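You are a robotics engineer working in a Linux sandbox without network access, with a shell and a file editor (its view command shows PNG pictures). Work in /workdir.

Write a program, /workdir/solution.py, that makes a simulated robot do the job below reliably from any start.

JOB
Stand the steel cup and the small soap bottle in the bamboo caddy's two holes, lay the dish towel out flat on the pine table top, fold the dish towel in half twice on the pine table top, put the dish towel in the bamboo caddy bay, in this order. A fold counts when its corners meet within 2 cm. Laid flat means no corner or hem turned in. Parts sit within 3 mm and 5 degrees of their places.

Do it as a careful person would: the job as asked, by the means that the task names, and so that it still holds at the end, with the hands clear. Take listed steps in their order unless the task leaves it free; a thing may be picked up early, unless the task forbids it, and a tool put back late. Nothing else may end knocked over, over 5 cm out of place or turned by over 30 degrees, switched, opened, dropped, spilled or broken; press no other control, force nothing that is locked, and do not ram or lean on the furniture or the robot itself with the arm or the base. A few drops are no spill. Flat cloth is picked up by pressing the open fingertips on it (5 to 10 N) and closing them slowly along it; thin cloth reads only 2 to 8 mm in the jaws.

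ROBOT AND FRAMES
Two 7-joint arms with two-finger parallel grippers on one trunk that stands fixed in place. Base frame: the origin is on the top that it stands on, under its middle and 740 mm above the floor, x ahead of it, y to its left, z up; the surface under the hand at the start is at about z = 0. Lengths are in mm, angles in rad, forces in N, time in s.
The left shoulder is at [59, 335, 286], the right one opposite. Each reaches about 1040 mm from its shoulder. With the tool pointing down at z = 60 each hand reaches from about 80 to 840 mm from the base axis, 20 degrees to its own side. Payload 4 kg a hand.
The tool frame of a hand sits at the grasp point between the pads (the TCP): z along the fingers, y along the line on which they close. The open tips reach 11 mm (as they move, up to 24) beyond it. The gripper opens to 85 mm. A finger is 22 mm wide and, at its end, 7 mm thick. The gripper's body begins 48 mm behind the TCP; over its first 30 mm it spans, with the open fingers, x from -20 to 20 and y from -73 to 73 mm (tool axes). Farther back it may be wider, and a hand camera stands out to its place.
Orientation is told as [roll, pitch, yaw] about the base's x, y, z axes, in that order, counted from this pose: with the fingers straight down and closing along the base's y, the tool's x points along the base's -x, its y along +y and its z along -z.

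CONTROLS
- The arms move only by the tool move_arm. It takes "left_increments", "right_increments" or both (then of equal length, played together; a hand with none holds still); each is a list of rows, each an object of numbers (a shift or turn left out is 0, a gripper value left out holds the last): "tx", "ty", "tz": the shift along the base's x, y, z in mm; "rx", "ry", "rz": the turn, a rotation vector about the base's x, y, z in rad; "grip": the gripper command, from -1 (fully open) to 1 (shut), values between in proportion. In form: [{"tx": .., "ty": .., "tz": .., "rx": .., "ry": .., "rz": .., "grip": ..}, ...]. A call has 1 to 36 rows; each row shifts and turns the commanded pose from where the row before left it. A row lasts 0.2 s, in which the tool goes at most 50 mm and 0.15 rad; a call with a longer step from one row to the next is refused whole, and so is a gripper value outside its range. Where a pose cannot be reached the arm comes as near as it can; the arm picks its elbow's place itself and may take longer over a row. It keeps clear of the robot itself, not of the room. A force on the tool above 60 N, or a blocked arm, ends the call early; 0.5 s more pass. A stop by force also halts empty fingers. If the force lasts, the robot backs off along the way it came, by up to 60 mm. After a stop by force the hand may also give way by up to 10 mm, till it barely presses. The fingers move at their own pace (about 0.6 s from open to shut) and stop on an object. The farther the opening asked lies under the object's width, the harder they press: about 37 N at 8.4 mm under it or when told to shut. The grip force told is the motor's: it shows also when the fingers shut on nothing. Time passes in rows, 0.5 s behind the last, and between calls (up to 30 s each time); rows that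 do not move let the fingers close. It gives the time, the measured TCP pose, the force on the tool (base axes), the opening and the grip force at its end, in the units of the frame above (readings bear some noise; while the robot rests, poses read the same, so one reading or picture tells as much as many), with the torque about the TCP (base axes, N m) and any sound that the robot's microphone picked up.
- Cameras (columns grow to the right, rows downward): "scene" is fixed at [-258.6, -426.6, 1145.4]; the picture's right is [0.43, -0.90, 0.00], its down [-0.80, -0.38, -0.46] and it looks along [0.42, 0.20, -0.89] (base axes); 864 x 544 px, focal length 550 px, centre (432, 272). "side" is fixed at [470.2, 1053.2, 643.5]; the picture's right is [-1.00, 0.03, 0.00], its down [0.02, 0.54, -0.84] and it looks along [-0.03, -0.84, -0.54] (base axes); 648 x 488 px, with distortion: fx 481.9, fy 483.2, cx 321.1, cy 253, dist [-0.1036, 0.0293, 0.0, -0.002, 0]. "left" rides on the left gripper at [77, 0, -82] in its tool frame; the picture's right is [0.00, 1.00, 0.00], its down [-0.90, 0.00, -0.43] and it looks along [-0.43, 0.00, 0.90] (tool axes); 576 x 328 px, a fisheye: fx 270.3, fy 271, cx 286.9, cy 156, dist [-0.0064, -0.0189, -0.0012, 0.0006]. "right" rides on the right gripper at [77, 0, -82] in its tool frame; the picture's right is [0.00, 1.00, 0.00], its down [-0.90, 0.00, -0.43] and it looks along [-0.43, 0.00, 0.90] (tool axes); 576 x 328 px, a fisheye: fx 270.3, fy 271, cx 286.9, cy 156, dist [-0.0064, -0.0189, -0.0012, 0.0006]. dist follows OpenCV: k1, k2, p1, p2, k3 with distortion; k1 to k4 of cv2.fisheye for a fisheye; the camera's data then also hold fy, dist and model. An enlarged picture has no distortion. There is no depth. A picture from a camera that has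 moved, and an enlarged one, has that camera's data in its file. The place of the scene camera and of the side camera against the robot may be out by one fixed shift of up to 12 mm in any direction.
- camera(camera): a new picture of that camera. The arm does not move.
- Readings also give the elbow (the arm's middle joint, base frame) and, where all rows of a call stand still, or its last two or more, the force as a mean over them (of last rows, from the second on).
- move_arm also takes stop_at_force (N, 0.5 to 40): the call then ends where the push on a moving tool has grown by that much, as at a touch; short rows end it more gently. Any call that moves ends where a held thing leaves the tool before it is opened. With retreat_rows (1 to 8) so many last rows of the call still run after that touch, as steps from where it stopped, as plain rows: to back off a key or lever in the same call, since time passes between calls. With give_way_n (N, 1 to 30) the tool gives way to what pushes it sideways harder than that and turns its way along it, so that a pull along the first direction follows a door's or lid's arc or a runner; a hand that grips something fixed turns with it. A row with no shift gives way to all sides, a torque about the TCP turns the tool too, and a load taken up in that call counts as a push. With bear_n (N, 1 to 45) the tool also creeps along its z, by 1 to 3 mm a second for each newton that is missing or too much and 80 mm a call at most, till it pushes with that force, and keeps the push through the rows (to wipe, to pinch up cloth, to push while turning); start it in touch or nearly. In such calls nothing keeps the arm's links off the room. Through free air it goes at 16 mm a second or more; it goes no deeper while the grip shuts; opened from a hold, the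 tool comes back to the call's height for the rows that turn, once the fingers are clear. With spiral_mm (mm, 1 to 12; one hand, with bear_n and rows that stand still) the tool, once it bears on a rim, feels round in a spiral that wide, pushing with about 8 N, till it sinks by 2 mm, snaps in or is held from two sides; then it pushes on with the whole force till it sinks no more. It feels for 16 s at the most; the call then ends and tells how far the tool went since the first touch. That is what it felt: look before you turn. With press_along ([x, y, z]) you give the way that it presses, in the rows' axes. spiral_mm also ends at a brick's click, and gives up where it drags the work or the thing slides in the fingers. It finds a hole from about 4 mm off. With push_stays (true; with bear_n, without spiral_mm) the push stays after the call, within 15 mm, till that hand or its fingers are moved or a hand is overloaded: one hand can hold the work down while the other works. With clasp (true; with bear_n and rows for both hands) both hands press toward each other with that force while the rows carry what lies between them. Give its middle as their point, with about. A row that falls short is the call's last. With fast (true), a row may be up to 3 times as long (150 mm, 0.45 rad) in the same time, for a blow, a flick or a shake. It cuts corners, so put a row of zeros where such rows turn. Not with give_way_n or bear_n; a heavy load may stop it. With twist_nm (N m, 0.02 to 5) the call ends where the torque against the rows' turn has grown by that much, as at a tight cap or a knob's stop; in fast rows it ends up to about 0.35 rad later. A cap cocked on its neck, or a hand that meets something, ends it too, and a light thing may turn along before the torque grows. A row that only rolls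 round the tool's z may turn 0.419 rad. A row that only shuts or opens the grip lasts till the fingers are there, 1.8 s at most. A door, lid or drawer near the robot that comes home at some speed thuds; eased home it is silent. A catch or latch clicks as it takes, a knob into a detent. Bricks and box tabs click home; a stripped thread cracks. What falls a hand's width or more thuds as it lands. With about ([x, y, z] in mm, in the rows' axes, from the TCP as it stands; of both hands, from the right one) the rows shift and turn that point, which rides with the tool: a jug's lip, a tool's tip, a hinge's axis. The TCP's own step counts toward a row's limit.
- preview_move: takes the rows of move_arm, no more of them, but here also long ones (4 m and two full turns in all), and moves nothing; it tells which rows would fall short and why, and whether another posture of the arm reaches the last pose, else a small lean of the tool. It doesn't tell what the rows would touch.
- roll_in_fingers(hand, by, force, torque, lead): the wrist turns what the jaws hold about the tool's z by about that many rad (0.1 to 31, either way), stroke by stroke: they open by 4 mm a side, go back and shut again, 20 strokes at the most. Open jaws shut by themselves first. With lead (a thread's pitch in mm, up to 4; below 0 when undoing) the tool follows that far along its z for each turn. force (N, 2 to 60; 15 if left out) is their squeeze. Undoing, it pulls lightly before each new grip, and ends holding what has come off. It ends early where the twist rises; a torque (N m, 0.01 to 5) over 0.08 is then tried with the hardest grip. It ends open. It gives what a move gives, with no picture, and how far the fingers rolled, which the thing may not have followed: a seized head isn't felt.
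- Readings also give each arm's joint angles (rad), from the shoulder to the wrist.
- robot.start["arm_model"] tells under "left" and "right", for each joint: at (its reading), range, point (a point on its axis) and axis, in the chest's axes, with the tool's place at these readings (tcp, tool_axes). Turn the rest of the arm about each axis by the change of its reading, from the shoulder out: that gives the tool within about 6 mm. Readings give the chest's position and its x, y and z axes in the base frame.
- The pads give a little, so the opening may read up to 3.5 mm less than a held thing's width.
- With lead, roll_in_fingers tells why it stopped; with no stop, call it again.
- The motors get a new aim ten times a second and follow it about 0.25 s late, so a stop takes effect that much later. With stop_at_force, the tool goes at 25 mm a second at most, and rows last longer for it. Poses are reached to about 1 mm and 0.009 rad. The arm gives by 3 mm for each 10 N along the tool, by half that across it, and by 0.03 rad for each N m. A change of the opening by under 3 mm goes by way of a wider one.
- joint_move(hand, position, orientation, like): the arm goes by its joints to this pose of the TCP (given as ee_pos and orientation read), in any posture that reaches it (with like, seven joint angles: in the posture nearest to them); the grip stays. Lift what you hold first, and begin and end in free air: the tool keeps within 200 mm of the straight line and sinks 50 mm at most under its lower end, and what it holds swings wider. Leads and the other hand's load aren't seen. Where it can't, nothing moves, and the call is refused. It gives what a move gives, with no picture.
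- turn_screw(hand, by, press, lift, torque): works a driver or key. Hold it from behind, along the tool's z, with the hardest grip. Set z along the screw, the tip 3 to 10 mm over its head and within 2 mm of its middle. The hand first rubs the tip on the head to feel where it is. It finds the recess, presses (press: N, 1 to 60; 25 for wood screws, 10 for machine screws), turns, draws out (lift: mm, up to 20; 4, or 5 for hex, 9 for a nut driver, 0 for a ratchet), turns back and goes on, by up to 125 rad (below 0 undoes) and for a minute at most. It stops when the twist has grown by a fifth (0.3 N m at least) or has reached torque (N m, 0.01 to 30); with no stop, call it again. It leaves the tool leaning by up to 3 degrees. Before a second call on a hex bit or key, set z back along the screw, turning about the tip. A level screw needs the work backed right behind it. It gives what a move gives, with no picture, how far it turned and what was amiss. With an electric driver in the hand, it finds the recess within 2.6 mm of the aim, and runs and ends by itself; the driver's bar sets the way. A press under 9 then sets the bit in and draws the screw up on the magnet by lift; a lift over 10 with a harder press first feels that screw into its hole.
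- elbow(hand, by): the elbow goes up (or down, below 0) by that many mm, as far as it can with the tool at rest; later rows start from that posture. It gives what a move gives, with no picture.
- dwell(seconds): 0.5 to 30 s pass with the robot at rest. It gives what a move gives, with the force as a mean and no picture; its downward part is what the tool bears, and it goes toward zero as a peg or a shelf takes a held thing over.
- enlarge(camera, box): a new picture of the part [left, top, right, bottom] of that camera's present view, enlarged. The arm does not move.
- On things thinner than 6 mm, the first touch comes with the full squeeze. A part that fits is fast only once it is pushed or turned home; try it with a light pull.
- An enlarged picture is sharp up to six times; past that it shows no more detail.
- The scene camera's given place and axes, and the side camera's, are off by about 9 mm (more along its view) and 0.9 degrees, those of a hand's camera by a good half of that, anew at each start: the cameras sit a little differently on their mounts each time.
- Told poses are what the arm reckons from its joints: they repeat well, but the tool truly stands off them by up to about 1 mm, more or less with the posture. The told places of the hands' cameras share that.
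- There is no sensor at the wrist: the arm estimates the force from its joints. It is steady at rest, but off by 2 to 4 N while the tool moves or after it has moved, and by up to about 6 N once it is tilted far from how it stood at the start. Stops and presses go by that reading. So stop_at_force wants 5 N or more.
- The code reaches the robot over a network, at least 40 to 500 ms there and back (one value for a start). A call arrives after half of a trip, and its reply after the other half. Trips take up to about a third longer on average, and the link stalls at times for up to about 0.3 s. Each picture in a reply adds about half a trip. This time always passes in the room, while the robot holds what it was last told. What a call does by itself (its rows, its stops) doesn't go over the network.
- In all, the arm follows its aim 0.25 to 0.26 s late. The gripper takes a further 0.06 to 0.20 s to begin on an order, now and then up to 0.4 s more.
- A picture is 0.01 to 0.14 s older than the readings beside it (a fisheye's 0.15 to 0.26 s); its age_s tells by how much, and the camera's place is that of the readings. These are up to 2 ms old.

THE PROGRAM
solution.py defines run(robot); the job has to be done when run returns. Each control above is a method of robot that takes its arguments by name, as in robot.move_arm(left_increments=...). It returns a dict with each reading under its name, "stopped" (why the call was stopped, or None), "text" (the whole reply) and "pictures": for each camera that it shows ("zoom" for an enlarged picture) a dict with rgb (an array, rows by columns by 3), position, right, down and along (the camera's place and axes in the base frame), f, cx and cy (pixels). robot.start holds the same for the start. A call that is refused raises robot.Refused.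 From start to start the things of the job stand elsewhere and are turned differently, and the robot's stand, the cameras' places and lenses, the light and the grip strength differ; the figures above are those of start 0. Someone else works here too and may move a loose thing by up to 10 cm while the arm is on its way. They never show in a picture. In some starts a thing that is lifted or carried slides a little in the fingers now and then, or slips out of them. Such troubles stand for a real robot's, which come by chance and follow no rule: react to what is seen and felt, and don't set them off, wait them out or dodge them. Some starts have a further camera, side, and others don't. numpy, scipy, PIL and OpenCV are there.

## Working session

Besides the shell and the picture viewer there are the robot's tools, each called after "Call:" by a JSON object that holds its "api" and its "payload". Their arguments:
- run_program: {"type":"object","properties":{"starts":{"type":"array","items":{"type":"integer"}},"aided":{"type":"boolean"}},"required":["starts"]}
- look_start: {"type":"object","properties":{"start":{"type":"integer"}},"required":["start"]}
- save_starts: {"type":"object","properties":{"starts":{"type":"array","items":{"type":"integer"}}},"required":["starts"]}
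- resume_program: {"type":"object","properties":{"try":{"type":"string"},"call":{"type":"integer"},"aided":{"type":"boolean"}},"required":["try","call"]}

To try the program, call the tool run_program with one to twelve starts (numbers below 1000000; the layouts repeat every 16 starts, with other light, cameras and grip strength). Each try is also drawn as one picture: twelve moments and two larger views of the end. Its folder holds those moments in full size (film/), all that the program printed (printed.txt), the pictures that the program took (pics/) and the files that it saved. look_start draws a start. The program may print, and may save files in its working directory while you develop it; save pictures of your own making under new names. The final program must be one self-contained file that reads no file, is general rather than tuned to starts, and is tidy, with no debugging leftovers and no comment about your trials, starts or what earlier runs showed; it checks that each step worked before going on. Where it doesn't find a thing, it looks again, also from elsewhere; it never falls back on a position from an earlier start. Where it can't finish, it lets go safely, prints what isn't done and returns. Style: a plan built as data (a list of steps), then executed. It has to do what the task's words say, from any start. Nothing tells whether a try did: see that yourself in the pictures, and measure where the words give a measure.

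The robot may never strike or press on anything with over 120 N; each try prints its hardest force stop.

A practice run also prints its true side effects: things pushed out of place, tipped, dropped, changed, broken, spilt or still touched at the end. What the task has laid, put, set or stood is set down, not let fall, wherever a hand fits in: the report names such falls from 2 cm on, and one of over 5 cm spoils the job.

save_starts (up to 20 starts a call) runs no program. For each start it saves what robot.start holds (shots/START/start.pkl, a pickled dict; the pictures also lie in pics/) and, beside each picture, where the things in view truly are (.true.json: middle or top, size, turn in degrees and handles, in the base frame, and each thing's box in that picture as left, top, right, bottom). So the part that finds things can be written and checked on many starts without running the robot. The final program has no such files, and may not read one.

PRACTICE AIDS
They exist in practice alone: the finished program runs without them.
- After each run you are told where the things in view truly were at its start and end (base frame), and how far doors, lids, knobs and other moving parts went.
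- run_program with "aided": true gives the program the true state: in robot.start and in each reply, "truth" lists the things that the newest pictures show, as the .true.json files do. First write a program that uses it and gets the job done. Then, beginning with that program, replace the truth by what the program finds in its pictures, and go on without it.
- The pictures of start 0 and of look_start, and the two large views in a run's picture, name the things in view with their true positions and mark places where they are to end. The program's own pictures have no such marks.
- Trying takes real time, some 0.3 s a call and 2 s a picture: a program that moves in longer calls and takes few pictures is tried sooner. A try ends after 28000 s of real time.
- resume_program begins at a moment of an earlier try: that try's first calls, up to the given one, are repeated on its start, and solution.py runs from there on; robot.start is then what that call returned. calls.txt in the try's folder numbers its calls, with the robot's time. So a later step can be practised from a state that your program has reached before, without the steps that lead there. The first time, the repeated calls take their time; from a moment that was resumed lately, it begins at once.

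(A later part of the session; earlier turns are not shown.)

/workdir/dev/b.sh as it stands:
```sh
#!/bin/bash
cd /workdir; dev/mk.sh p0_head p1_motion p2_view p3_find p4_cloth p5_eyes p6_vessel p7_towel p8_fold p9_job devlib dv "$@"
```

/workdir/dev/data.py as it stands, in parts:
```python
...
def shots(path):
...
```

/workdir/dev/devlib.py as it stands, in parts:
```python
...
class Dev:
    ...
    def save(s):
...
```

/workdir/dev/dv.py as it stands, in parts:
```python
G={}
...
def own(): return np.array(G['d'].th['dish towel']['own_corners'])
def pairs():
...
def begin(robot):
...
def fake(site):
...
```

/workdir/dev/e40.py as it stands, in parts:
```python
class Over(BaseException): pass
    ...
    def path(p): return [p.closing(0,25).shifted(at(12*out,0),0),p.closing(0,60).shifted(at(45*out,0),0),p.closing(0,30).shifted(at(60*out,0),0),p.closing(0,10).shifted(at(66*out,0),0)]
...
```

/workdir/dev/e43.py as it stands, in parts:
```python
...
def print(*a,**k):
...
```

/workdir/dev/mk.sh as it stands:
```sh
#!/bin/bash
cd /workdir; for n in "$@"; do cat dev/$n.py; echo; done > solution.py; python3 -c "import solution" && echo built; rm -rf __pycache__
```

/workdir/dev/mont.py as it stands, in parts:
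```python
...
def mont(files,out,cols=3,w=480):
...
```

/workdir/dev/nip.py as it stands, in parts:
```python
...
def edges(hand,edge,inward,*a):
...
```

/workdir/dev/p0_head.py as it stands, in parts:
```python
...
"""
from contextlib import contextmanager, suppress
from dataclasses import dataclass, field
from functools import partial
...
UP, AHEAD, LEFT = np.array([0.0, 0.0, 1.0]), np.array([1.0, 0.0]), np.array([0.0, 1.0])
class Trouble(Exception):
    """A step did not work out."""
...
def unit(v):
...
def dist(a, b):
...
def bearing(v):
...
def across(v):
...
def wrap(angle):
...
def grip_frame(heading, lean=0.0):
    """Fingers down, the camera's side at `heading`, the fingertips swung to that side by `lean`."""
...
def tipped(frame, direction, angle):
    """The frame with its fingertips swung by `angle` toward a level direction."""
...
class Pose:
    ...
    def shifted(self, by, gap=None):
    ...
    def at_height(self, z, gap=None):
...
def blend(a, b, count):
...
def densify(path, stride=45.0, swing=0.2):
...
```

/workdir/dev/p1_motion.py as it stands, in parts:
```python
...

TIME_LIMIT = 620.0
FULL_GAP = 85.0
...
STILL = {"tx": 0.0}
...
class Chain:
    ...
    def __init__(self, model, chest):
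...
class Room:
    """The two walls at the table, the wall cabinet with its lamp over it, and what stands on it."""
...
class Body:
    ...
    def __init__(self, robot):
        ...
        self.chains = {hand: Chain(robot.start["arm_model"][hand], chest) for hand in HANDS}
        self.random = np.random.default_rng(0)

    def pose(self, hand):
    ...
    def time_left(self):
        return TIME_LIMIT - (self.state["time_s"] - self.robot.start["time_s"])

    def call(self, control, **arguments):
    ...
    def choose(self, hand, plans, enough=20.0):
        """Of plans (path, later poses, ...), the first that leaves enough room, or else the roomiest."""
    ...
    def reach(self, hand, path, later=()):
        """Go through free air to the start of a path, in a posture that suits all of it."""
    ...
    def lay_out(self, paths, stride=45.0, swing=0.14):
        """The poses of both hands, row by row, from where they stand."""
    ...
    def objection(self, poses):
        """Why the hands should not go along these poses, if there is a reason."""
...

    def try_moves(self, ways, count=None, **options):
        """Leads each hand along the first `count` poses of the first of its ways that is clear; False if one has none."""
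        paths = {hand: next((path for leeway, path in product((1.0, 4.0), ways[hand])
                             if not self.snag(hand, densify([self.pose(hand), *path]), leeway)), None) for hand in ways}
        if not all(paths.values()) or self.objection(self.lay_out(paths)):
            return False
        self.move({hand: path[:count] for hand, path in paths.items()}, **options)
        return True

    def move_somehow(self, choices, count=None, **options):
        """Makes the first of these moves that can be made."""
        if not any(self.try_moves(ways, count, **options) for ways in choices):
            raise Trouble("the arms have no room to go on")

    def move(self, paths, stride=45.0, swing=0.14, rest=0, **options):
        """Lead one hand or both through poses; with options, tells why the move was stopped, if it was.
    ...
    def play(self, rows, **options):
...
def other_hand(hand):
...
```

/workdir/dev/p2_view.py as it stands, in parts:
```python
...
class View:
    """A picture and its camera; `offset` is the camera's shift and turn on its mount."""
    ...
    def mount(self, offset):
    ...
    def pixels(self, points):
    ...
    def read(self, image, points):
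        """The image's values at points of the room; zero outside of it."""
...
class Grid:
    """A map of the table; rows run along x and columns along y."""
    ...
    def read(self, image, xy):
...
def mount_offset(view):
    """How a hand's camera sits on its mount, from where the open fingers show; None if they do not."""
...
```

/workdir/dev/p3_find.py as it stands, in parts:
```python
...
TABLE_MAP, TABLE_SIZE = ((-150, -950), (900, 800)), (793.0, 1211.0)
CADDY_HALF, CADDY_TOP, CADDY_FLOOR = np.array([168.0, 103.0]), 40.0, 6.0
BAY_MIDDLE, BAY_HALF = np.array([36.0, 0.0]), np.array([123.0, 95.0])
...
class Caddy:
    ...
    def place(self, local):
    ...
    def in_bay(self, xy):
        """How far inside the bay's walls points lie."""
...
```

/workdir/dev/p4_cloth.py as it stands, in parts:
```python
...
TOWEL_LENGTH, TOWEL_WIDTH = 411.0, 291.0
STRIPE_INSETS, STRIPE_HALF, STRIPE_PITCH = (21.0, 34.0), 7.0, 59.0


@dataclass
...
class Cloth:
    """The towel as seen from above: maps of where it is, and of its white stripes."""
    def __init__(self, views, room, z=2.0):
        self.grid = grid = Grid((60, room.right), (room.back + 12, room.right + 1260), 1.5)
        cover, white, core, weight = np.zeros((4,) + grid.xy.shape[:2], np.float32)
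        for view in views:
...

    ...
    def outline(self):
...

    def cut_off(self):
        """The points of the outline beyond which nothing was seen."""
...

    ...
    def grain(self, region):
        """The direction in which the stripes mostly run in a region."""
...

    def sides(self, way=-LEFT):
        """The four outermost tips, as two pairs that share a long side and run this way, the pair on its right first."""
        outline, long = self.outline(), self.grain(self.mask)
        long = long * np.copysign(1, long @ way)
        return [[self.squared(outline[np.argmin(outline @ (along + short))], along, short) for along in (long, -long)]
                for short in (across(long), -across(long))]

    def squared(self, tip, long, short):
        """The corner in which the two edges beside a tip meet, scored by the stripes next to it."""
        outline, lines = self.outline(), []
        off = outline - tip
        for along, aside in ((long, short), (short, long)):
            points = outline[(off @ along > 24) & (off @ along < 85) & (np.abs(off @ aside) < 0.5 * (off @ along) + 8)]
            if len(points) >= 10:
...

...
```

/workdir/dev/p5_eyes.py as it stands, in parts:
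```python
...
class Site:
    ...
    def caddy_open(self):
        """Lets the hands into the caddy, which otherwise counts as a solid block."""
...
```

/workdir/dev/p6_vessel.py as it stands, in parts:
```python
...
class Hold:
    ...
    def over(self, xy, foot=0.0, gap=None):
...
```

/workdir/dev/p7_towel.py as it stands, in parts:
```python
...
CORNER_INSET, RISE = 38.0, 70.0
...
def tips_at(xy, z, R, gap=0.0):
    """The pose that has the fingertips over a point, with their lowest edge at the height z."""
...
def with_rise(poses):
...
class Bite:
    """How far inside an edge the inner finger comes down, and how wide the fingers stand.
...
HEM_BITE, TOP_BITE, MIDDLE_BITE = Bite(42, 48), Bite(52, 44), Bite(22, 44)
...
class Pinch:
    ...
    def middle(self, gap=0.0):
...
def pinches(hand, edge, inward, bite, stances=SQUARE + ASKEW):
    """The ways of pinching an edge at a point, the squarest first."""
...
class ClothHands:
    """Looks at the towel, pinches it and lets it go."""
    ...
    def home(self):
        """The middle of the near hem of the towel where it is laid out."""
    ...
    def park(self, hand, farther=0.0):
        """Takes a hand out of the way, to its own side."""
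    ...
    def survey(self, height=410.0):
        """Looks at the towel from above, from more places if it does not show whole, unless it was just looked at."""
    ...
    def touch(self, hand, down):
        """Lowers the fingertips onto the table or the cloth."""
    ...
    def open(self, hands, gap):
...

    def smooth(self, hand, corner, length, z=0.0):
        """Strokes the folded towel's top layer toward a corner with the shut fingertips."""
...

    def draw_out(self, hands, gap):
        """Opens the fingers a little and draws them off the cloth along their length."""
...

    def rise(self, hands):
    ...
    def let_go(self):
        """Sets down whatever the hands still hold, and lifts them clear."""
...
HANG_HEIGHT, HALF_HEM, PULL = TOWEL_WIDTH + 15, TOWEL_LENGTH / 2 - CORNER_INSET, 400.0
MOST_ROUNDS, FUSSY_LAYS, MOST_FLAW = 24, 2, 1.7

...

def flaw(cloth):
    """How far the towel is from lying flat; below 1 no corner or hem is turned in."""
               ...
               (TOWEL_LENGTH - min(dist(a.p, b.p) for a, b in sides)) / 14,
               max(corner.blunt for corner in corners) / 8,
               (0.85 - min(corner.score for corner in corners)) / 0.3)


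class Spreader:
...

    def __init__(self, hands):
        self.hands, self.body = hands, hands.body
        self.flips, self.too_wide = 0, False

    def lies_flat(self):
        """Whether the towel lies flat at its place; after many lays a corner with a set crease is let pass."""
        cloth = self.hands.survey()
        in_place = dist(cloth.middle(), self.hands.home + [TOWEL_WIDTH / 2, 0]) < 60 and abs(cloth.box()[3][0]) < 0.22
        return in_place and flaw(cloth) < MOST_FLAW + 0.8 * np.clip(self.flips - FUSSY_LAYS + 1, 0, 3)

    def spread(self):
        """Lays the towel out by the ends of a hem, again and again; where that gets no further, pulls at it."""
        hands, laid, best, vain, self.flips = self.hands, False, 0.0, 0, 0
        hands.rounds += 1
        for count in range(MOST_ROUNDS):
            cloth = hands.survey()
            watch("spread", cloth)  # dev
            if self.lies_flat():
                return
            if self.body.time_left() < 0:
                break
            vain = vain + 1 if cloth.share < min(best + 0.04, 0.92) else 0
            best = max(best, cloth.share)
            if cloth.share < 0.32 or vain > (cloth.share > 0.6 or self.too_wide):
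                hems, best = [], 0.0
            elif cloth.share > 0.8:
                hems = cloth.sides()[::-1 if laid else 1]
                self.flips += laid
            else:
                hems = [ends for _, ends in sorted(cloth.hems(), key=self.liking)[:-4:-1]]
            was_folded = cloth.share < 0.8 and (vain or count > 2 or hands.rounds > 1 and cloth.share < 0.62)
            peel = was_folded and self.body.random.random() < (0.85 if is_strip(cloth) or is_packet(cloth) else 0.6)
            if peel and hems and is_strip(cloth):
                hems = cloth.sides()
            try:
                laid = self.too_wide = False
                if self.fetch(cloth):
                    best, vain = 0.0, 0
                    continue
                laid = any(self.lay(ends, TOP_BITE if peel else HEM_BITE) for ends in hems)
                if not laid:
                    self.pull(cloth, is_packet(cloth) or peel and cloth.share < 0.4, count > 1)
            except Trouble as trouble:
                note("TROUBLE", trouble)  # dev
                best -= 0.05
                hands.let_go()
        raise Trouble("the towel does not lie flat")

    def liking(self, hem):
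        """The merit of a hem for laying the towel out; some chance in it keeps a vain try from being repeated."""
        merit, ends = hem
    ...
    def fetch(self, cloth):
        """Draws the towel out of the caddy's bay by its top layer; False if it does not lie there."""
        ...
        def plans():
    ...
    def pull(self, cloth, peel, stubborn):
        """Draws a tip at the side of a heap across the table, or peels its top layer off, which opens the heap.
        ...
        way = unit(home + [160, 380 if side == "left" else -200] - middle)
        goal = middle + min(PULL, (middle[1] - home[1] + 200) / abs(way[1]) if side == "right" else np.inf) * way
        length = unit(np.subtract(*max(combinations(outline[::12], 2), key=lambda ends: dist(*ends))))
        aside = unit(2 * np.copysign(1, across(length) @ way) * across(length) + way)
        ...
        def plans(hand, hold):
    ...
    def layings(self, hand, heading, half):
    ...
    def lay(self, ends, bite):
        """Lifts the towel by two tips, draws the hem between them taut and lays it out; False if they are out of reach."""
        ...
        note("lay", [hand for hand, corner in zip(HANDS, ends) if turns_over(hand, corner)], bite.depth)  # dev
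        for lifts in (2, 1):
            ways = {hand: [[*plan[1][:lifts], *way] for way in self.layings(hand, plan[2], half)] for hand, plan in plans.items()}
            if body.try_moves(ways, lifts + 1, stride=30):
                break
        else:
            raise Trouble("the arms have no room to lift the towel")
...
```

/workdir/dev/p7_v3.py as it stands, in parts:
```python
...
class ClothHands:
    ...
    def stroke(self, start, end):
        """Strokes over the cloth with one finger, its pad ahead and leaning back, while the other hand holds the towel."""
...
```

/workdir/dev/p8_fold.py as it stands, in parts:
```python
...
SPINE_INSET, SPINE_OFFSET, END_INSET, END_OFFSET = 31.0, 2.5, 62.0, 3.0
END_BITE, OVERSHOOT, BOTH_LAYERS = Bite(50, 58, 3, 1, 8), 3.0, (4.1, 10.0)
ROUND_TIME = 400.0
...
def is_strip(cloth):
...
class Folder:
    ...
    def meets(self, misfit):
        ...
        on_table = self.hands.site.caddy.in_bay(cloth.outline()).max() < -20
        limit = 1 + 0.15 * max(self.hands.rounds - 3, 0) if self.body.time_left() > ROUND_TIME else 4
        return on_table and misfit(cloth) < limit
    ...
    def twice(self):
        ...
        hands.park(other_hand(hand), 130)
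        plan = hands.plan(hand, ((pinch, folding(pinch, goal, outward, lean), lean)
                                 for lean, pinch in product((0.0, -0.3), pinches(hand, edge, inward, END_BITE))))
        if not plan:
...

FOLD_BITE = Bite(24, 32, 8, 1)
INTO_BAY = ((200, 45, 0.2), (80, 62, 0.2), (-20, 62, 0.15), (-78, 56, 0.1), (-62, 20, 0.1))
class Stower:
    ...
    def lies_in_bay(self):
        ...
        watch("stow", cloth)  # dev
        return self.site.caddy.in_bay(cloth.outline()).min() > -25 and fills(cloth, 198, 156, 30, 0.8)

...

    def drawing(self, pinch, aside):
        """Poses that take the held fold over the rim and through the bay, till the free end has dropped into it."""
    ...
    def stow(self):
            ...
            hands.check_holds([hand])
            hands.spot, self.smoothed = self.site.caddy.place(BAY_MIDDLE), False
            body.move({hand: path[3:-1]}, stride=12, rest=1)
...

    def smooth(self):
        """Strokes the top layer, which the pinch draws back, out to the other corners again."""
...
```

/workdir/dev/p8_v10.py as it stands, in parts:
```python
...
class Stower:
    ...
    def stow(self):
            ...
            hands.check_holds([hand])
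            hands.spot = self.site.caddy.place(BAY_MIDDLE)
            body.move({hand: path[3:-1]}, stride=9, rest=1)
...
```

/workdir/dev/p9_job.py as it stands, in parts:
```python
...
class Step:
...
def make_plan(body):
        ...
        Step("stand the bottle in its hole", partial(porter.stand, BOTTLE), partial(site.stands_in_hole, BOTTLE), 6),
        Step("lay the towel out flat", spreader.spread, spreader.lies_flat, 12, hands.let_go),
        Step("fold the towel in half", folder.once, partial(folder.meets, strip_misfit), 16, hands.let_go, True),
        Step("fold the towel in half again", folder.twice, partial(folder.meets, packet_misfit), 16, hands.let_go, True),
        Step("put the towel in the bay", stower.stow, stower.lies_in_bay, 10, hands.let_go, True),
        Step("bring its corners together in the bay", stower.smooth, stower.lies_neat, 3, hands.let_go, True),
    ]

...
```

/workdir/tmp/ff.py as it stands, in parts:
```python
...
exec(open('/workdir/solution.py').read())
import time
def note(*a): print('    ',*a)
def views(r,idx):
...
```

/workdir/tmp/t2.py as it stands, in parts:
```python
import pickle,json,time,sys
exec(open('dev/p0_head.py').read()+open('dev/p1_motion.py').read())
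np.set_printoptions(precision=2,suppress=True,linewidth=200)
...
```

View /workdir/tmp/a.png

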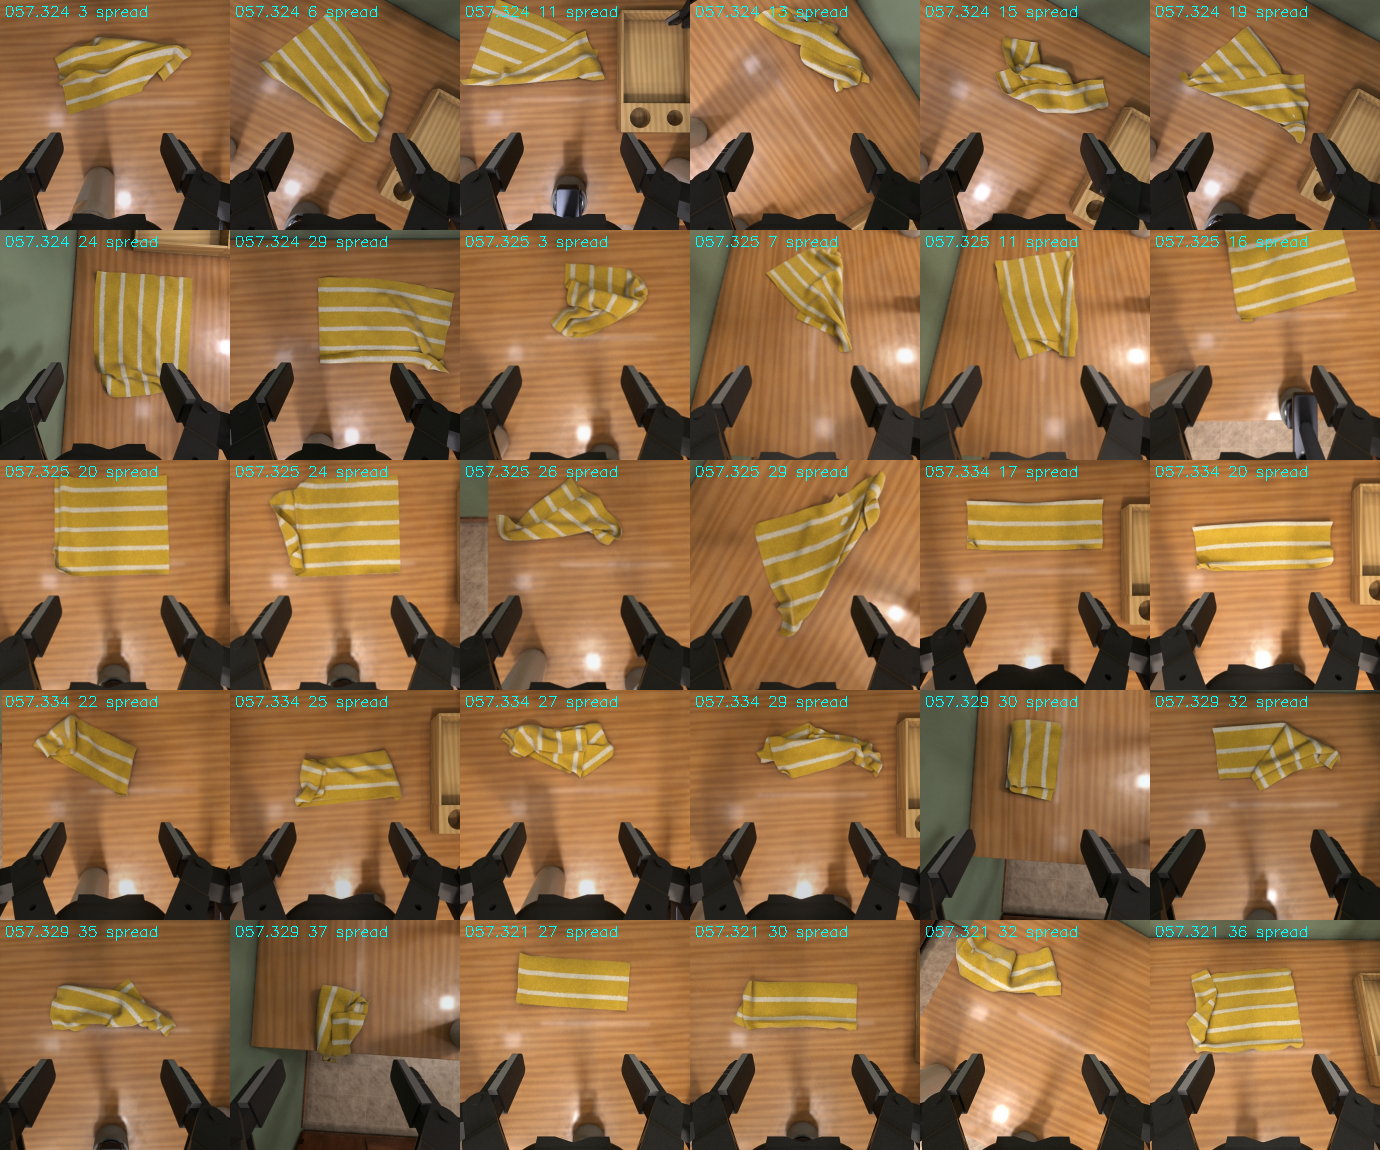

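```bash
cd /workdir && cp dev/p7_towel.py dev/p7_v12.py && cp dev/p8_fold.py dev/p8_v11.py && python - <<'E'
def edit(p,*pairs):
    s=open(p).read()
    for a,b in pairs:
        assert s.count(a)==1,(p,a); s=s.replace(a,b)
    open(p,'w').write(s)
edit('dev/p1_motion.py',
('''    def try_moves(self, ways, count=None, **options):''','''    def try_moves(self, ways, count=None, stride=45.0):'''),
('''densify([self.pose(hand), *path]), leeway)), None) for hand in ways}
        if not all(paths.values()) or self.objection(self.lay_out(paths)):
            return False
        self.move({hand: path[:count] for hand, path in paths.items()}, **options)
        return True

    def move_somehow(self, choices, count=None, **options):
        """Makes the first of these moves that can be made."""
        if not any(self.try_moves(ways, count, **options) for ways in choices):''',
'''densify([self.pose(hand), *path]), leeway)), None) for hand in ways}
        if not all(paths.values()) or self.objection(self.lay_out(paths)):
            return False
        paths = {hand: path[:count] for hand, path in paths.items()}
        if self.objection(self.lay_out(paths, stride)):
            return False
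        self.move(paths, stride)
        return True

    def move_somehow(self, choices, count=None, stride=45.0):
        """Makes the first of these moves that can be made."""
        if not any(self.try_moves(ways, count, stride) for ways in choices):'''))
edit('dev/p4_cloth.py',
('''        self.grid = grid = Grid((60, room.right), (room.back + 12, room.right + 1260), 1.5)
''','''        self.views, self.z = views, z
        self.grid = grid = Grid((60, room.right), (room.back + 12, room.right + 1260), 1.5)
'''),
('''    def cut_off(self):''','''    def outline_at(self, z):
        """Where the outline would lie if it were at this height."""
        return self.views[0].at_height(self.outline(), self.z, z)

    def cut_off(self):'''))
s=open('dev/p7_towel.py').read()
a=s.index('    def smooth(self, hand, corner'); b=s.index('    def draw_out(self')
s=s[:a]+'''    def stroke(self, hand, start, end, z, leans=(0.0, 0.3, -0.3, 0.55)):
        """Brings the shut fingertips over the start of a stroke; gives its first and its last pose."""
        way = bearing(end - start)
        headings = sorted(wrap(way + np.arange(8) * np.pi / 4), key=lambda h: abs(h) + abs(np.sin(h - way)))
        frames = (tipped(grip_frame(heading), AHEAD, lean) for lean, heading in product(leans, headings))
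        plan = self.body.choose(hand, (([tips_at(start, z + RISE, R), tips_at(start, z, R)], with_rise([tips_at(end, z, R)]))
                                       for R in frames), 12)
        if not plan:
            raise Trouble("the towel's corner is out of reach")
        self.body.reach(hand, *plan)
        return plan[0][1], plan[1][0]

    def iron(self, corner):
        """Sweeps a corner that curls up outward, and presses it flat."""
        hand, inward = "left" if corner.p[1] > self.home[1] else "right", unit(corner.long + corner.short)
        note("iron", hand, corner.p.round(), round(corner.blunt))  # dev
        self.park(other_hand(hand))
        first, last = self.stroke(hand, corner.p + (2 * corner.blunt + 25) * inward, corner.p + 0.5 * corner.blunt * inward, 4)
        self.body.move({hand: [first.shifted(18 * UP, 0), first]}, stride=20, rest=1)
        self.body.move({hand: [last]}, stride=6, rest=1)
        watch("swept", hand)  # dev
        self.body.play({hand: [STILL] * 8}, bear_n=10, press_along=[0, 0, -1])
        watch("pressed", hand)  # dev
        self.rise([hand])

'''+s[b:]
open('dev/p7_towel.py','w').write(s)
edit('dev/p7_towel.py',
('''        for lifts in (2, 1):
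            ways = {hand: [[*plan[1][:lifts], *way] for way in self.layings(hand, plan[2], half)] for hand, plan in plans.items()}
            if body.try_moves(ways, lifts + 1, stride=30):
                break
''','''        for lifts in zip(*(liftings(*plan[1][:2]) for plan in plans.values())):
            ways = {hand: [[*lift, *way] for way in self.layings(hand, plans[hand][2], half)] for hand, lift in zip(plans, lifts)}
            if body.try_moves(ways, len(lifts[0]) + 1, stride=30):
                break
'''),
('''def flaw(cloth):''','''def liftings(raised, hung):
    """Ways to lift a held hem: straight, keeping low at first, or right to the wall."""
    return [raised, hung], [raised, hung.at_height(170), hung], [raised, hung.at_height(100), hung], [raised]


def flaw(cloth):'''),
('''        goal = middle + min(PULL, (middle[1] - home[1] + 200) / abs(way[1]) if side == "right" else np.inf) * way
''','''        bound = home[1] - 200 if side == "right" else self.body.room.right + TABLE_SIZE[1] - 160
        goal = middle + min(PULL, (bound - middle[1]) / way[1]) * way
'''))
edit('dev/p8_fold.py',
('''        cloth = hands.survey()
        corner = cloth.sides()[0][0]
        watch("folded", cloth, packet_misfit(cloth))  # dev
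        if is_packet(cloth) and cloth.lag(corner) > 11:
            hands.smooth(hand, corner, min(cloth.lag(corner) - 4, 16))
''',''),
('3.0, (4.1, 10.0)','4.0, (3.0, 10.0)'),
('self.site.caddy.in_bay(cloth.outline()).min() > -25','self.site.caddy.in_bay(cloth.outline_at(CADDY_TOP)).min() > -14'),
('''        cloth = self.hands.survey()
        corner = cloth.sides()[0][0]
        with self.site.caddy_open():
            self.hands.smooth(self.hand, corner, np.clip(cloth.lag(corner) - 7, 8 if self.smoothed else 12, 24), CADDY_FLOOR)
''','''        hands, hand, cloth = self.hands, self.hand, self.hands.survey()
        corner = cloth.sides()[0][0]
        lag = cloth.lag(corner)
        start, length = corner.p + (lag + 46) * corner.long + 30 * corner.short, np.clip(lag - 7, 8 if self.smoothed else 12, 24)
        note("smooth", hand, lag, round(length))  # dev
        with self.site.caddy_open():
            first, last = hands.stroke(hand, start, start - length * corner.long, CADDY_FLOOR)
            hands.touch(hand, first)
            poses = [first, *blend(first, last, int(np.ceil(length / 4)))]
            self.body.play({hand: [*map(row_between, poses, poses[1:]), STILL]}, bear_n=4, press_along=[0, 0, -1])
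            hands.rise([hand])
'''))
E
cat > dev/e44.py <<'E'
def show(hands,tag):
    cl=hands.survey(); cs=[c for side in cl.sides() for c in side]; watch(tag,cl); print(tag,own().round().astype(int).tolist(),'blunt',[round(c.blunt) for c in cs],'flaw %.1f'%flaw(cl),int(G['d'].t)); return cs
def run(robot):
    d,b,site=begin(robot)
    try:
        fake(site); hands=ClothHands(site); hands.spot=hands.home+[145,0]
        for k in range(2):
            cs=show(hands,'before'); hands.iron(max(cs,key=lambda c:c.blunt))
        show(hands,'after')
    finally: d.save()
E
dev/b.sh e44
cat > tmp/m16.py <<'E'
exec(open('/workdir/tmp/m9.py').read().split('for i,sg in')[0])
import pickle
for r,k in (('057_start321',25),('057_start322',26),('057_start332',32),('057_start332',33)):
    S=shots(r); s=S[k]; T=next(t['top'] for s in S for t in s['truth'] or [] if t['name']=='pine table top'); room=Room(T[0]+390,T[1]-613)
    v=View(s['pic'],gap=s['state'][s['cam']+'_finger_gap']); o=mount_offset(v); v.mount(np.zeros(6) if o is None else o); cl=Cloth([v],room); cd=Caddy(np.array(T[:2])+[60.,-320],0.)
    print(r,k,cd.in_bay(cl.outline()).min().round(),cd.in_bay(cl.outline_at(40)).min().round(),cl.lag(cl.sides()[0][0]))
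for r,k in (('057_start320',8),('057_start320',12),('057_start320',16),('057_start327',10),('057_start327',26),('057_start333',14),('057_start333',18),('057_start333',33),('057_start334',13),('057_start322',36),('057_start322',12),('057_start321',11)):
    S=shots(r); s=S[k]; T=next(t['top'] for s in S for t in s['truth'] or [] if t['name']=='pine table top'); room=Room(T[0]+390,T[1]-613)
    v=View(s['pic'],gap=s['state'][s['cam']+'_finger_gap']); o=mount_offset(v); v.mount(np.zeros(6) if o is None else o); cl=Cloth([v],room); cs=[c for side in cl.sides() for c in side]
    tr=np.array(next(t['own_corners'] for t in s['truth'] if t['name']=='dish towel'))
    print(r[-3:],k,'%.1f'%flaw(cl),*[f"| b{c.blunt:.0f} s{c.score:.2f} d{np.linalg.norm(tr[:,:2]-c.p,axis=1).min():.0f} z{tr[np.linalg.norm(tr[:,:2]-c.p,axis=1).argmin(),2]:.0f}" for c in cs])
E
python tmp/m16.py
```

```text
built
057_start321 25 -34.0 -3.0 11.0
057_start322 26 -28.0 -1.0 17.0
057_start332 32 -15.0 -1.0 22.0
057_start332 33 -12.0 -2.0 5.0
320 8 2.6 | b2 s0.37 d11 z1 | b-6 s0.06 d18 z1 | b17 s0.73 d29 z1 | b-2 s0.86 d1 z5
320 12 1.7 | b14 s0.86 d18 z18 | b-1 s0.85 d5 z4 | b-1 s0.79 d4 z3 | b-2 s0.70 d10 z12
320 16 2.0 | b-1 s0.87 d7 z2 | b-1 s0.62 d6 z1 | b16 s0.81 d28 z1 | b4 s0.83 d3 z1
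327 10 2.6 | b1 s0.89 d3 z1 | b-3 s0.86 d5 z1 | b-1 s0.09 d21 z1 | b-4 s0.07 d20 z3
327 26 2.7 | b3 s0.88 d5 z1 | b-0 s0.89 d3 z1 | b2 s0.04 d17 z1 | b-5 s0.09 d19 z3
333 14 2.8 | b-1 s0.87 d2 z1 | b3 s0.66 d6 z23 | b2 s0.00 d13 z1 | b-1 s0.84 d7 z1
333 18 2.8 | b22 s0.68 d43 z23 | b2 s0.87 d3 z3 | b-1 s0.89 d4 z1 | b4 s0.78 d4 z1
333 33 4.0 | b4 s0.04 d43 z18 | b-5 s0.75 d3 z13 | b-1 s0.86 d7 z1 | b2 s0.82 d7 z1
334 13 1.5 | b12 s0.82 d26 z16 | b7 s0.87 d8 z1 | b-0 s0.87 d4 z6 | b-3 s0.83 d3 z1
322 36 5.2 | b-6 s0.25 d9 z16 | b-1 s0.61 d24 z1 | b4 s0.00 d41 z1 | b3 s0.01 d33 z6
322 12 0.6 | b5 s0.89 d12 z17 | b0 s0.87 d3 z3 | b-2 s0.71 d4 z10 | b-1 s0.87 d2 z10
321 11 0.7 | b6 s0.81 d4 z9 | b4 s0.85 d6 z1 | b-1 s0.85 d6 z2 | b1 s0.84 d7 z1
```

Call:
{"api": "resume_program", "payload": {"try": "057_start320", "call": 83, "aided": true}}

```text
start 320: the program ran to its end; ended at 227 s after 20 calls; force stops 0; side effects: none; picture: runs/058_start320/film.png
truly, at the start (base frame, mm): steel brush cup middle [531.0, -520.0, 43.0], turned -88.0 degrees; small soap bottle middle [174.0, -535.0, 59.0], turned -99.0 degrees; dish towel middle [457.0, 392.0, 24.0], its own corners [[326.0, 427.0, 3.0], [436.0, 393.0, 2.0], [599.0, 332.0, 15.0], [430.0, 287.0, 1.0]], 24% lying open; pine table top top [348.0, -25.0, 0.0], turned -90.0 degrees; bamboo caddy bay top [444.0, -345.0, 6.0], turned -90.0 degrees; bamboo caddy middle [408.0, -345.0, 20.0], turned -90.0 degrees
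truly, at the end (base frame, mm): steel brush cup middle [531.0, -520.0, 43.0], turned -88.0 degrees; small soap bottle middle [174.0, -535.0, 59.0], turned -99.0 degrees; dish towel middle [452.0, 49.0, 1.0], its own corners [[597.0, 261.0, 3.0], [309.0, 246.0, 20.0], [309.0, -163.0, 4.0], [603.0, -154.0, 12.0]], 100% lying open; pine table top top [348.0, -25.0, 0.0], turned -90.0 degrees; bamboo caddy bay top [444.0, -345.0, 6.0], turned -90.0 degrees; bamboo caddy middle [408.0, -345.0, 20.0], turned -90.0 degrees
before [[620, 235, 3], [336, 218, 18], [323, -181, 4], [617, -181, 12]] blunt [12, -1, 1, -1] flaw 1.5 196
before [[609, 246, 3], [323, 232, 21], [318, -176, 4], [612, -169, 11]] blunt [9, -1, 0, 0] flaw 1.2 211
after [[597, 261, 3], [309, 246, 20], [309, -163, 4], [603, -154, 12]] blunt [6, 0, -1, -2] flaw 0.8 226
```

```bash
cd /workdir && cut -c1-130 runs/058_start320/notes.txt; cat > tmp/crop.py <<'E'
exec(open('/workdir/tmp/m9.py').read().split('for i,sg in')[0])
ims=[]
for a in sys.argv[2:]:
    r,_,ks=a.partition(':'); r=r.replace('.','_start'); S=shots(r)
    for k in (map(int,ks.split(',')) if ks else range(len(S))):
        s=S[k]
        if s['kind']!='enlarge': continue
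        tr=np.array(next(t['own_corners'] for t in s['truth'] if t['name']=='dish towel'))[int(sys.argv[1])]
        v=View(s['pic']); px=v.pixels(tr.astype(float)); w=int(70*v.focal[0]/dist(tr,v.position)); im=cv2.getRectSubPix(bgr(s['pic']['rgb']),(2*w,2*w),tuple(map(float,px)))
        im=cv2.resize(im,(260,260),interpolation=cv2.INTER_CUBIC); cv2.putText(im,f"{r[-3:]} {k} {s['tag']}",(4,16),0,.5,(255,255,0),1); ims.append(im)
mont(ims,'/workdir/tmp/a.png',min(len(ims),5),260)
E
python tmp/crop.py 1 058.320 057.333:18,33 057.334:13
```

```text
== before #0 @2 196 620 235 3|336 218 18|323 -181 4|617 -181 12 o 0.99 top 18 P 285 294 ALL 511 A1.03 box[423. 300.] flaw1.5
iron left [324. 230.] 12
swept #1 @6 204 609 246 3|318 235 15|318 -176 4|612 -168 12 o 1.0 top 15 P 291 294 ALL 513 
pressed #2 @8 206 609 246 3|317 236 10|318 -176 4|612 -169 11 o 1.0 top 11 P 292 294 ALL 513 
== before #3 @11 211 609 246 3|323 232 21|318 -176 4|612 -169 11 o 1.0 top 21 P 287 294 ALL 513 A1.04 box[420. 301.] flaw1.2
iron left [312. 242.] 9
swept #4 @15 219 597 261 3|303 250 16|309 -163 4|603 -154 12 o 1.0 top 16 P 294 294 ALL 513 
pressed #5 @17 221 597 261 3|302 250 10|309 -163 4|603 -154 12 o 1.0 top 12 P 295 294 ALL 513 
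== after #6 @20 226 597 261 3|309 246 20|309 -163 4|603 -154 12 o 1.0 top 20 P 289 294 ALL 513 A1.04 box[420. 302.] flaw0.8
```

View /workdir/tmp/a.png

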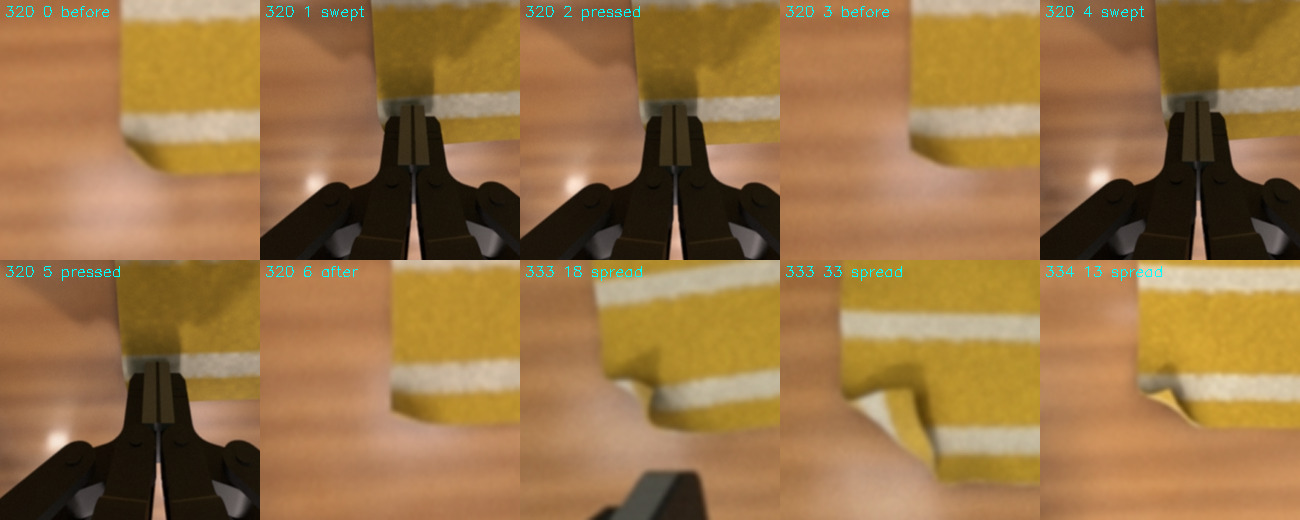

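```bash
cd /workdir && sed -i 's/corner.p + 0.5 \* corner.blunt \* inward, 4)/corner.p - 9 * inward, 4)/; s/\[STILL\] \* 8}, bear_n=10/[STILL] * 20}, bear_n=10/' dev/p7_towel.py && sed -i 's/for k in range(2)/for k in range(1)/' dev/e44.py && dev/b.sh e44
```

```text
built
```

Call:
{"api": "resume_program", "payload": {"try": "057_start320", "call": 83, "aided": true}}

```text
start 320: the program ran to its end; ended at 215 s after 12 calls; force stops 0; side effects: none; picture: runs/059_start320/film.png
truly, at the start (base frame, mm): steel brush cup middle [531.0, -520.0, 43.0], turned -88.0 degrees; small soap bottle middle [174.0, -535.0, 59.0], turned -99.0 degrees; dish towel middle [457.0, 392.0, 24.0], its own corners [[326.0, 427.0, 3.0], [436.0, 393.0, 2.0], [599.0, 332.0, 15.0], [430.0, 287.0, 1.0]], 24% lying open; pine table top top [348.0, -25.0, 0.0], turned -90.0 degrees; bamboo caddy bay top [444.0, -345.0, 6.0], turned -90.0 degrees; bamboo caddy middle [408.0, -345.0, 20.0], turned -90.0 degrees
truly, at the end (base frame, mm): steel brush cup middle [531.0, -520.0, 43.0], turned -88.0 degrees; small soap bottle middle [174.0, -535.0, 59.0], turned -99.0 degrees; dish towel middle [450.0, 52.0, 1.0], its own corners [[597.0, 263.0, 3.0], [308.0, 251.0, 20.0], [305.0, -158.0, 4.0], [599.0, -151.0, 11.0]], 100% lying open; pine table top top [348.0, -25.0, 0.0], turned -90.0 degrees; bamboo caddy bay top [444.0, -345.0, 6.0], turned -90.0 degrees; bamboo caddy middle [408.0, -345.0, 20.0], turned -90.0 degrees
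before [[620, 235, 3], [336, 218, 18], [323, -181, 4], [617, -181, 12]] blunt [13, -1, 1, -1] flaw 1.6 196
after [[597, 263, 3], [308, 251, 20], [305, -158, 4], [599, -151, 11]] blunt [4, 0, -1, 0] flaw 0.5 214
```

```bash
cd /workdir && cut -c1-130 runs/059_start320/notes.txt
```

```text
== before #0 @2 196 620 235 3|336 218 18|323 -181 4|617 -181 12 o 0.99 top 18 P 285 294 ALL 511 A1.03 box[422. 302.] flaw1.6
iron left [323. 230.] 13
swept #1 @7 205 604 250 3|306 243 6|318 -175 4|611 -165 11 o 1.0 top 11 P 298 293 ALL 512 
pressed #2 @9 210 604 250 3|306 243 2|317 -174 4|611 -164 11 o 1.0 top 11 P 298 294 ALL 512 
== after #3 @12 214 597 263 3|308 251 20|305 -158 4|599 -151 11 o 1.0 top 20 P 290 294 ALL 512 A1.03 box[419. 301.] flaw0.5
```

```bash
cd /workdir && python - <<'E'
def edit(p,*pairs):
    s=open(p).read()
    for a,b in pairs:
        assert s.count(a)==1,(p,a); s=s.replace(a,b)
    open(p,'w').write(s)
edit('dev/p0_head.py',
('from contextlib import','import time\nfrom contextlib import'),
('import dataclass, field','import dataclass, field, replace'))
edit('dev/p1_motion.py',
('TIME_LIMIT = 620.0','TIME_LIMIT = 6900.0'),
('''        self.random = np.random.default_rng(0)
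''','''        self.random, self.began = np.random.default_rng(0), time.monotonic()
'''),
('''        return TIME_LIMIT - (self.state["time_s"] - self.robot.start["time_s"])
''','''        """How many of the robot's seconds are left till the computer's clock reaches TIME_LIMIT."""
        used = time.monotonic() - self.began
        return (TIME_LIMIT - used) * (self.state["time_s"] - self.robot.start["time_s"] + 1) / (used + 1)
'''))
edit('dev/p4_cloth.py',
('''    def sides(self, way=-LEFT):
        """The four outermost tips, as two pairs that share a long side and run this way, the pair on its right first."""
        outline, long = self.outline(), self.grain(self.mask)
        long = long * np.copysign(1, long @ way)
        return [[self.squared(outline[np.argmin(outline @ (along + short))], along, short) for along in (long, -long)]
                for short in (across(long), -across(long))]

    def squared(self, tip, long, short):
        """The corner in which the two edges beside a tip meet, scored by the stripes next to it."""
''','''    def sides(self, span=EDGE_SPAN):
        """The four outermost tips, as two pairs that share a long side; the near pair and the left tips come first."""
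        outline, long = self.outline(), self.grain(self.mask)
        long = long * np.copysign(1, -long[1])
        return [[self.squared(outline[np.argmin(outline @ (along + short))], along, short, span) for along in (long, -long)]
                for short in (across(long), -across(long))]

    def bluntest(self):
        """The corner of the spread towel of which most is missing."""
        return max(sum(self.sides(WIDE_SPAN), []), key=lambda corner: corner.blunt)

    def squared(self, tip, long, short, span=EDGE_SPAN):
        """The corner in which the edges meet that run over this span beside a tip, scored by the stripes next to it."""
'''),
('(off @ along > 24) & (off @ along < 85) &','(off @ along > span[0]) & (off @ along < span[1]) &'),
('''14.0, 59.0''' if False else '''(21.0, 34.0), 7.0, 59.0
''','''(21.0, 34.0), 7.0, 59.0
EDGE_SPAN, WIDE_SPAN = (24.0, 85.0), (55.0, 170.0)
'''))
s=open('dev/p7_towel.py').read()
a=s.index('    def spread(self):'); b=s.index('    def liking(self')
s=s[:a]+'''    def spread(self):
        """Lays the towel out by the ends of a hem, again and again; where that gets no further, pulls at it."""
        hands, last, best, vain, self.flips = self.hands, None, 0.0, 0, 0
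        hands.rounds += 1
        for count in range(MOST_ROUNDS):
            watch("spread", hands.survey())  # dev
            self.iron_corners()
            if self.lies_flat():
                return
            if self.body.time_left() < 0:
                break
            cloth = hands.survey()
            vain = vain + 1 if cloth.share < min(best + 0.04, 0.92) else 0
            best = max(best, cloth.share)
            patience = int(cloth.share > 0.6 or self.too_wide) + int(cloth.share > 0.8)
            if cloth.share < (0.28 if last == "pull" and count > 1 else 0.32) or vain > patience:
                hems, best = [], 0.0
            elif cloth.share > 0.8:
                hems = cloth.sides()[::-1 if last == "lay" else 1]
                self.flips += last == "lay" and cloth.share > 0.92
            elif is_strip(cloth):
                hems = cloth.sides()
            else:
                hems = [ends for _, ends in sorted(cloth.hems(), key=self.liking)[:-4:-1]]
            layered = vain or cloth.share < 0.8 and (count > 2 or hands.rounds > 1 and cloth.share < 0.62)
            peel = is_packet(cloth) or is_strip(cloth) or layered and self.body.random.random() < 0.6
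            stubborn, last, self.too_wide = count > 1 and last != "pull", None, False
            try:
                if self.fetch(cloth):
                    best, vain = 0.0, 0
                elif any(self.lay(ends, TOP_BITE if peel else HEM_BITE) for ends in hems):
                    last = "lay"
                else:
                    self.pull(cloth, peel and cloth.share < 0.4, stubborn)
                    last = "pull"
            except Trouble as trouble:
                note("TROUBLE", trouble)  # dev
                best -= 0.05
                hands.let_go()
        raise Trouble("the towel does not lie flat")

    def iron_corners(self):
        """Presses out the corners that curl up on a towel that is all but flat."""
        for _ in range(2):
            cloth = self.hands.survey()
            if cloth.share < 0.95 or cloth.bluntest().blunt < MOST_CURL:
                return
            try:
                self.hands.iron(cloth.bluntest())
            except Trouble:
                self.hands.let_go()
                return
            watch("ironed", self.hands.survey())  # dev
            if self.hands.survey().bluntest().blunt > cloth.bluntest().blunt - 2:
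                return

'''+s[b:]
open('dev/p7_towel.py','w').write(s)
edit('dev/p7_towel.py',
('MOST_ROUNDS, FUSSY_LAYS, MOST_FLAW = 24, 2, 1.7','MOST_ROUNDS, FUSSY_LAYS, MOST_FLAW, MOST_CURL = 24, 4, 1.7, 8.5'),
('''        watch("swept", hand)  # dev
''',''),('''        watch("pressed", hand)  # dev
''',''),
('''max(corner.blunt for corner in corners) / 8,''','''cloth.bluntest().blunt / 8,'''),
('''    def lies_flat(self):
        """Whether the towel lies flat at its place; after many lays a corner with a set crease is let pass."""
        cloth = self.hands.survey()
        in_place = dist(cloth.middle(), self.hands.home + [TOWEL_WIDTH / 2, 0]) < 60 and''','''    def lies_flat(self):
        """Whether the towel lies flat at its place; after many lays a corner with a set crease is let pass."""
        cloth = self.hands.survey()
        in_place = dist(cloth.middle(), self.hands.home + [TOWEL_WIDTH / 2, 0]) < 70 and'''))
s=open('dev/p8_fold.py').read()
a=s.index('    def __init__(self, hands):\n        self.hands, self.body, self.site, self.hand'); b=s.index('    def drawing(self')
s=s[:a]+'''    def __init__(self, hands):
        self.hands, self.body, self.site, self.hand = hands, hands.body, hands.site, "right"

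    def lag(self):
        """How far the top layer of the folded towel in the bay falls short; None if it does not lie there folded."""
        cloth = self.hands.survey()
        inside = self.site.caddy.in_bay(cloth.outline_at(CADDY_TOP)).min() > -14
        return cloth.lag(cloth.sides()[0][0]) if inside and fills(cloth, 198, 156, 30, 0.8) else None

    def lies_in_bay(self):
        """Whether the towel lies folded in the bay, with its corners together unless there is no time to do it over."""
        lag = self.lag()
        watch("inbay", self.hands.survey(), -1 if lag is None else lag)  # dev
        return lag is not None and (lag < MOST_LAG + 3 or self.body.time_left() < 2.5 * ROUND_TIME)

'''+s[b:]
a=s.index('    def smooth(self):')
s=s[:a].rstrip()+'''
        for attempt in range(3):
            lag = self.lag()
            watch("stow", hands.survey(), -1 if lag is None else lag)  # dev
            if lag is None or attempt and lag < MOST_LAG:
                return
            try:
                self.smooth(lag, np.clip(lag - 7, 8 if attempt else 12, 24))
            except Trouble:
                hands.let_go()

    def smooth(self, lag, length):
        """Strokes the upper layers, which the pinch draws back, out to the other corners again."""
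        hands, hand, corner = self.hands, self.hand, self.hands.cloth.sides()[0][0]
        start = corner.p + (lag + 46) * corner.long + 30 * corner.short
        note("smooth", hand, lag, round(length))  # dev
        with self.site.caddy_open():
            first, last = hands.stroke(hand, start, start - length * corner.long, CADDY_FLOOR)
            hands.touch(hand, first)
            poses = [first, *blend(first, last, int(np.ceil(length / 4)))]
            self.body.play({hand: [*map(row_between, poses, poses[1:]), STILL]}, bear_n=4, press_along=[0, 0, -1])
            hands.rise([hand])


'''
open('dev/p8_fold.py','w').write(s)
edit('dev/p8_fold.py',
('hands.spot, self.smoothed = self.site.caddy.place(BAY_MIDDLE), False','hands.spot = self.site.caddy.place(BAY_MIDDLE)'),
('FOLD_BITE = Bite(24, 32, 8, 1)','FOLD_BITE, MOST_LAG = Bite(24, 32, 8, 1), 15.0'),
('limit = 1 + 0.15 * max(self.hands.rounds - 3, 0) if','limit = 1 + 0.05 * max(self.hands.rounds - 2, 0) if'),
('''        plan = hands.plan(hand, ((pinch, folding(pinch, goal, outward, lean), lean)
                                 for lean, pinch in product((0.0, -0.3), pinches(hand, edge, inward, END_BITE))))''',
'''        bite = replace(END_BITE, slide=END_BITE.slide + 6 * min(self.misses, 1))
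        plan = hands.plan(hand, ((pinch, folding(pinch, goal, outward, lean), lean)
                                 for lean, pinch in product((0.0, -0.3), pinches(hand, edge, inward, bite))))'''))
edit('dev/p9_job.py',
('''        Step("bring its corners together in the bay", stower.smooth, stower.lies_neat, 3, hands.let_go, True),
''',''),
('spreader.lies_flat, 12,','spreader.lies_flat, 16,'),('strip_misfit), 16,','strip_misfit), 24,'),('packet_misfit), 16,','packet_misfit), 24,'),('stower.lies_in_bay, 10,','stower.lies_in_bay, 16,'))
E
grep -n "sides(" dev/p[4-9]_{cloth,towel,fold}.py 2>/dev/null | grep -v "sides()" ; cat > dev/e45.py <<'E'
class Over(BaseException): pass
CAP=420
def run(robot):
    d,b,site=begin(robot)
    try:
        plan=make_plan(b); site=G['site']; fake(site); hands=G['hands']; hands.spot=hands.home+[145,0]; site.inspect_caddy=lambda:None
        for s in plan: s.tries=1
        left=execute(plan[3:],lambda:-1); print([s.name for s in left],int(d.t),pairs(),b.time_left())
    finally: d.save()
E
dev/b.sh e45
sed -i 's/cs=\[c for side in cl.sides() for c in side\]/cs=sum(cl.sides(WIDE_SPAN),[])/' tmp/m16.py; python tmp/m16.py | tail -12
```

```text
dev/p4_cloth.py:109:    def sides(self, span=EDGE_SPAN):
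dev/p4_cloth.py:118:        return max(sum(self.sides(WIDE_SPAN), []), key=lambda corner: corner.blunt)
built
320 8 2.6 | b-3 s0.16 d15 z1 | b-8 s0.01 d20 z1 | b14 s0.84 d26 z1 | b-3 s0.86 d1 z5
320 12 0.9 | b7 s0.88 d12 z18 | b-2 s0.85 d3 z4 | b1 s0.70 d4 z3 | b-1 s0.76 d9 z12
320 16 1.5 | b2 s0.88 d3 z2 | b-1 s0.78 d12 z1 | b12 s0.80 d23 z1 | b2 s0.82 d4 z1
327 10 2.6 | b1 s0.88 d0 z1 | b4 s0.88 d2 z1 | b16 s0.85 d22 z1 | b2 s0.40 d10 z3
327 26 2.7 | b1 s0.88 d3 z1 | b-1 s0.87 d3 z1 | b16 s0.61 d31 z1 | b3 s0.50 d8 z3
333 14 2.8 | b1 s0.89 d1 z1 | b6 s0.84 d11 z23 | b4 s0.02 d17 z1 | b8 s0.62 d9 z1
333 18 2.6 | b21 s0.71 d42 z23 | b0 s0.88 d4 z3 | b3 s0.86 d2 z1 | b6 s0.84 d0 z1
333 33 4.3 | b35 s0.41 d67 z18 | b-5 s0.71 d4 z13 | b4 s0.87 d5 z1 | b6 s0.89 d3 z1
334 13 2.2 | b15 s0.83 d30 z16 | b17 s0.73 d19 z1 | b-1 s0.86 d4 z6 | b6 s0.86 d8 z1
322 36 5.2 | b-8 s0.13 d13 z16 | b0 s0.80 d14 z1 | b-0 s0.00 d37 z1 | b2 s0.01 d33 z6
322 12 0.7 | b5 s0.90 d13 z17 | b1 s0.88 d2 z3 | b-1 s0.76 d3 z10 | b-0 s0.87 d2 z10
321 11 1.9 | b15 s0.77 d12 z9 | b4 s0.88 d6 z1 | b-0 s0.88 d6 z2 | b3 s0.82 d8 z1
```

```bash
cd /workdir && python - <<'E'
def edit(p,*pairs):
    s=open(p).read()
    for a,b in pairs:
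        assert s.count(a)==1,(p,a); s=s.replace(a,b)
    open(p,'w').write(s)
edit('dev/p4_cloth.py',
('''        """The corner of the spread towel of which most is missing."""
        return max(sum(self.sides(WIDE_SPAN), []), key=lambda corner: corner.blunt)''',
'''        """The corner of the spread towel of which most is missing; a large curl shows only against longer edges."""
        curled = [corner for side in self.sides(WIDE_SPAN) for corner in side if corner.blunt > 15.5]
        return max(sum(self.sides(), curled), key=lambda corner: corner.blunt)'''))
edit('dev/p7_towel.py',('''cloth.bluntest().blunt / 8,''','''max(corner.blunt for corner in corners) / 8,'''))
E
dev/b.sh e45
```

```text
built
```

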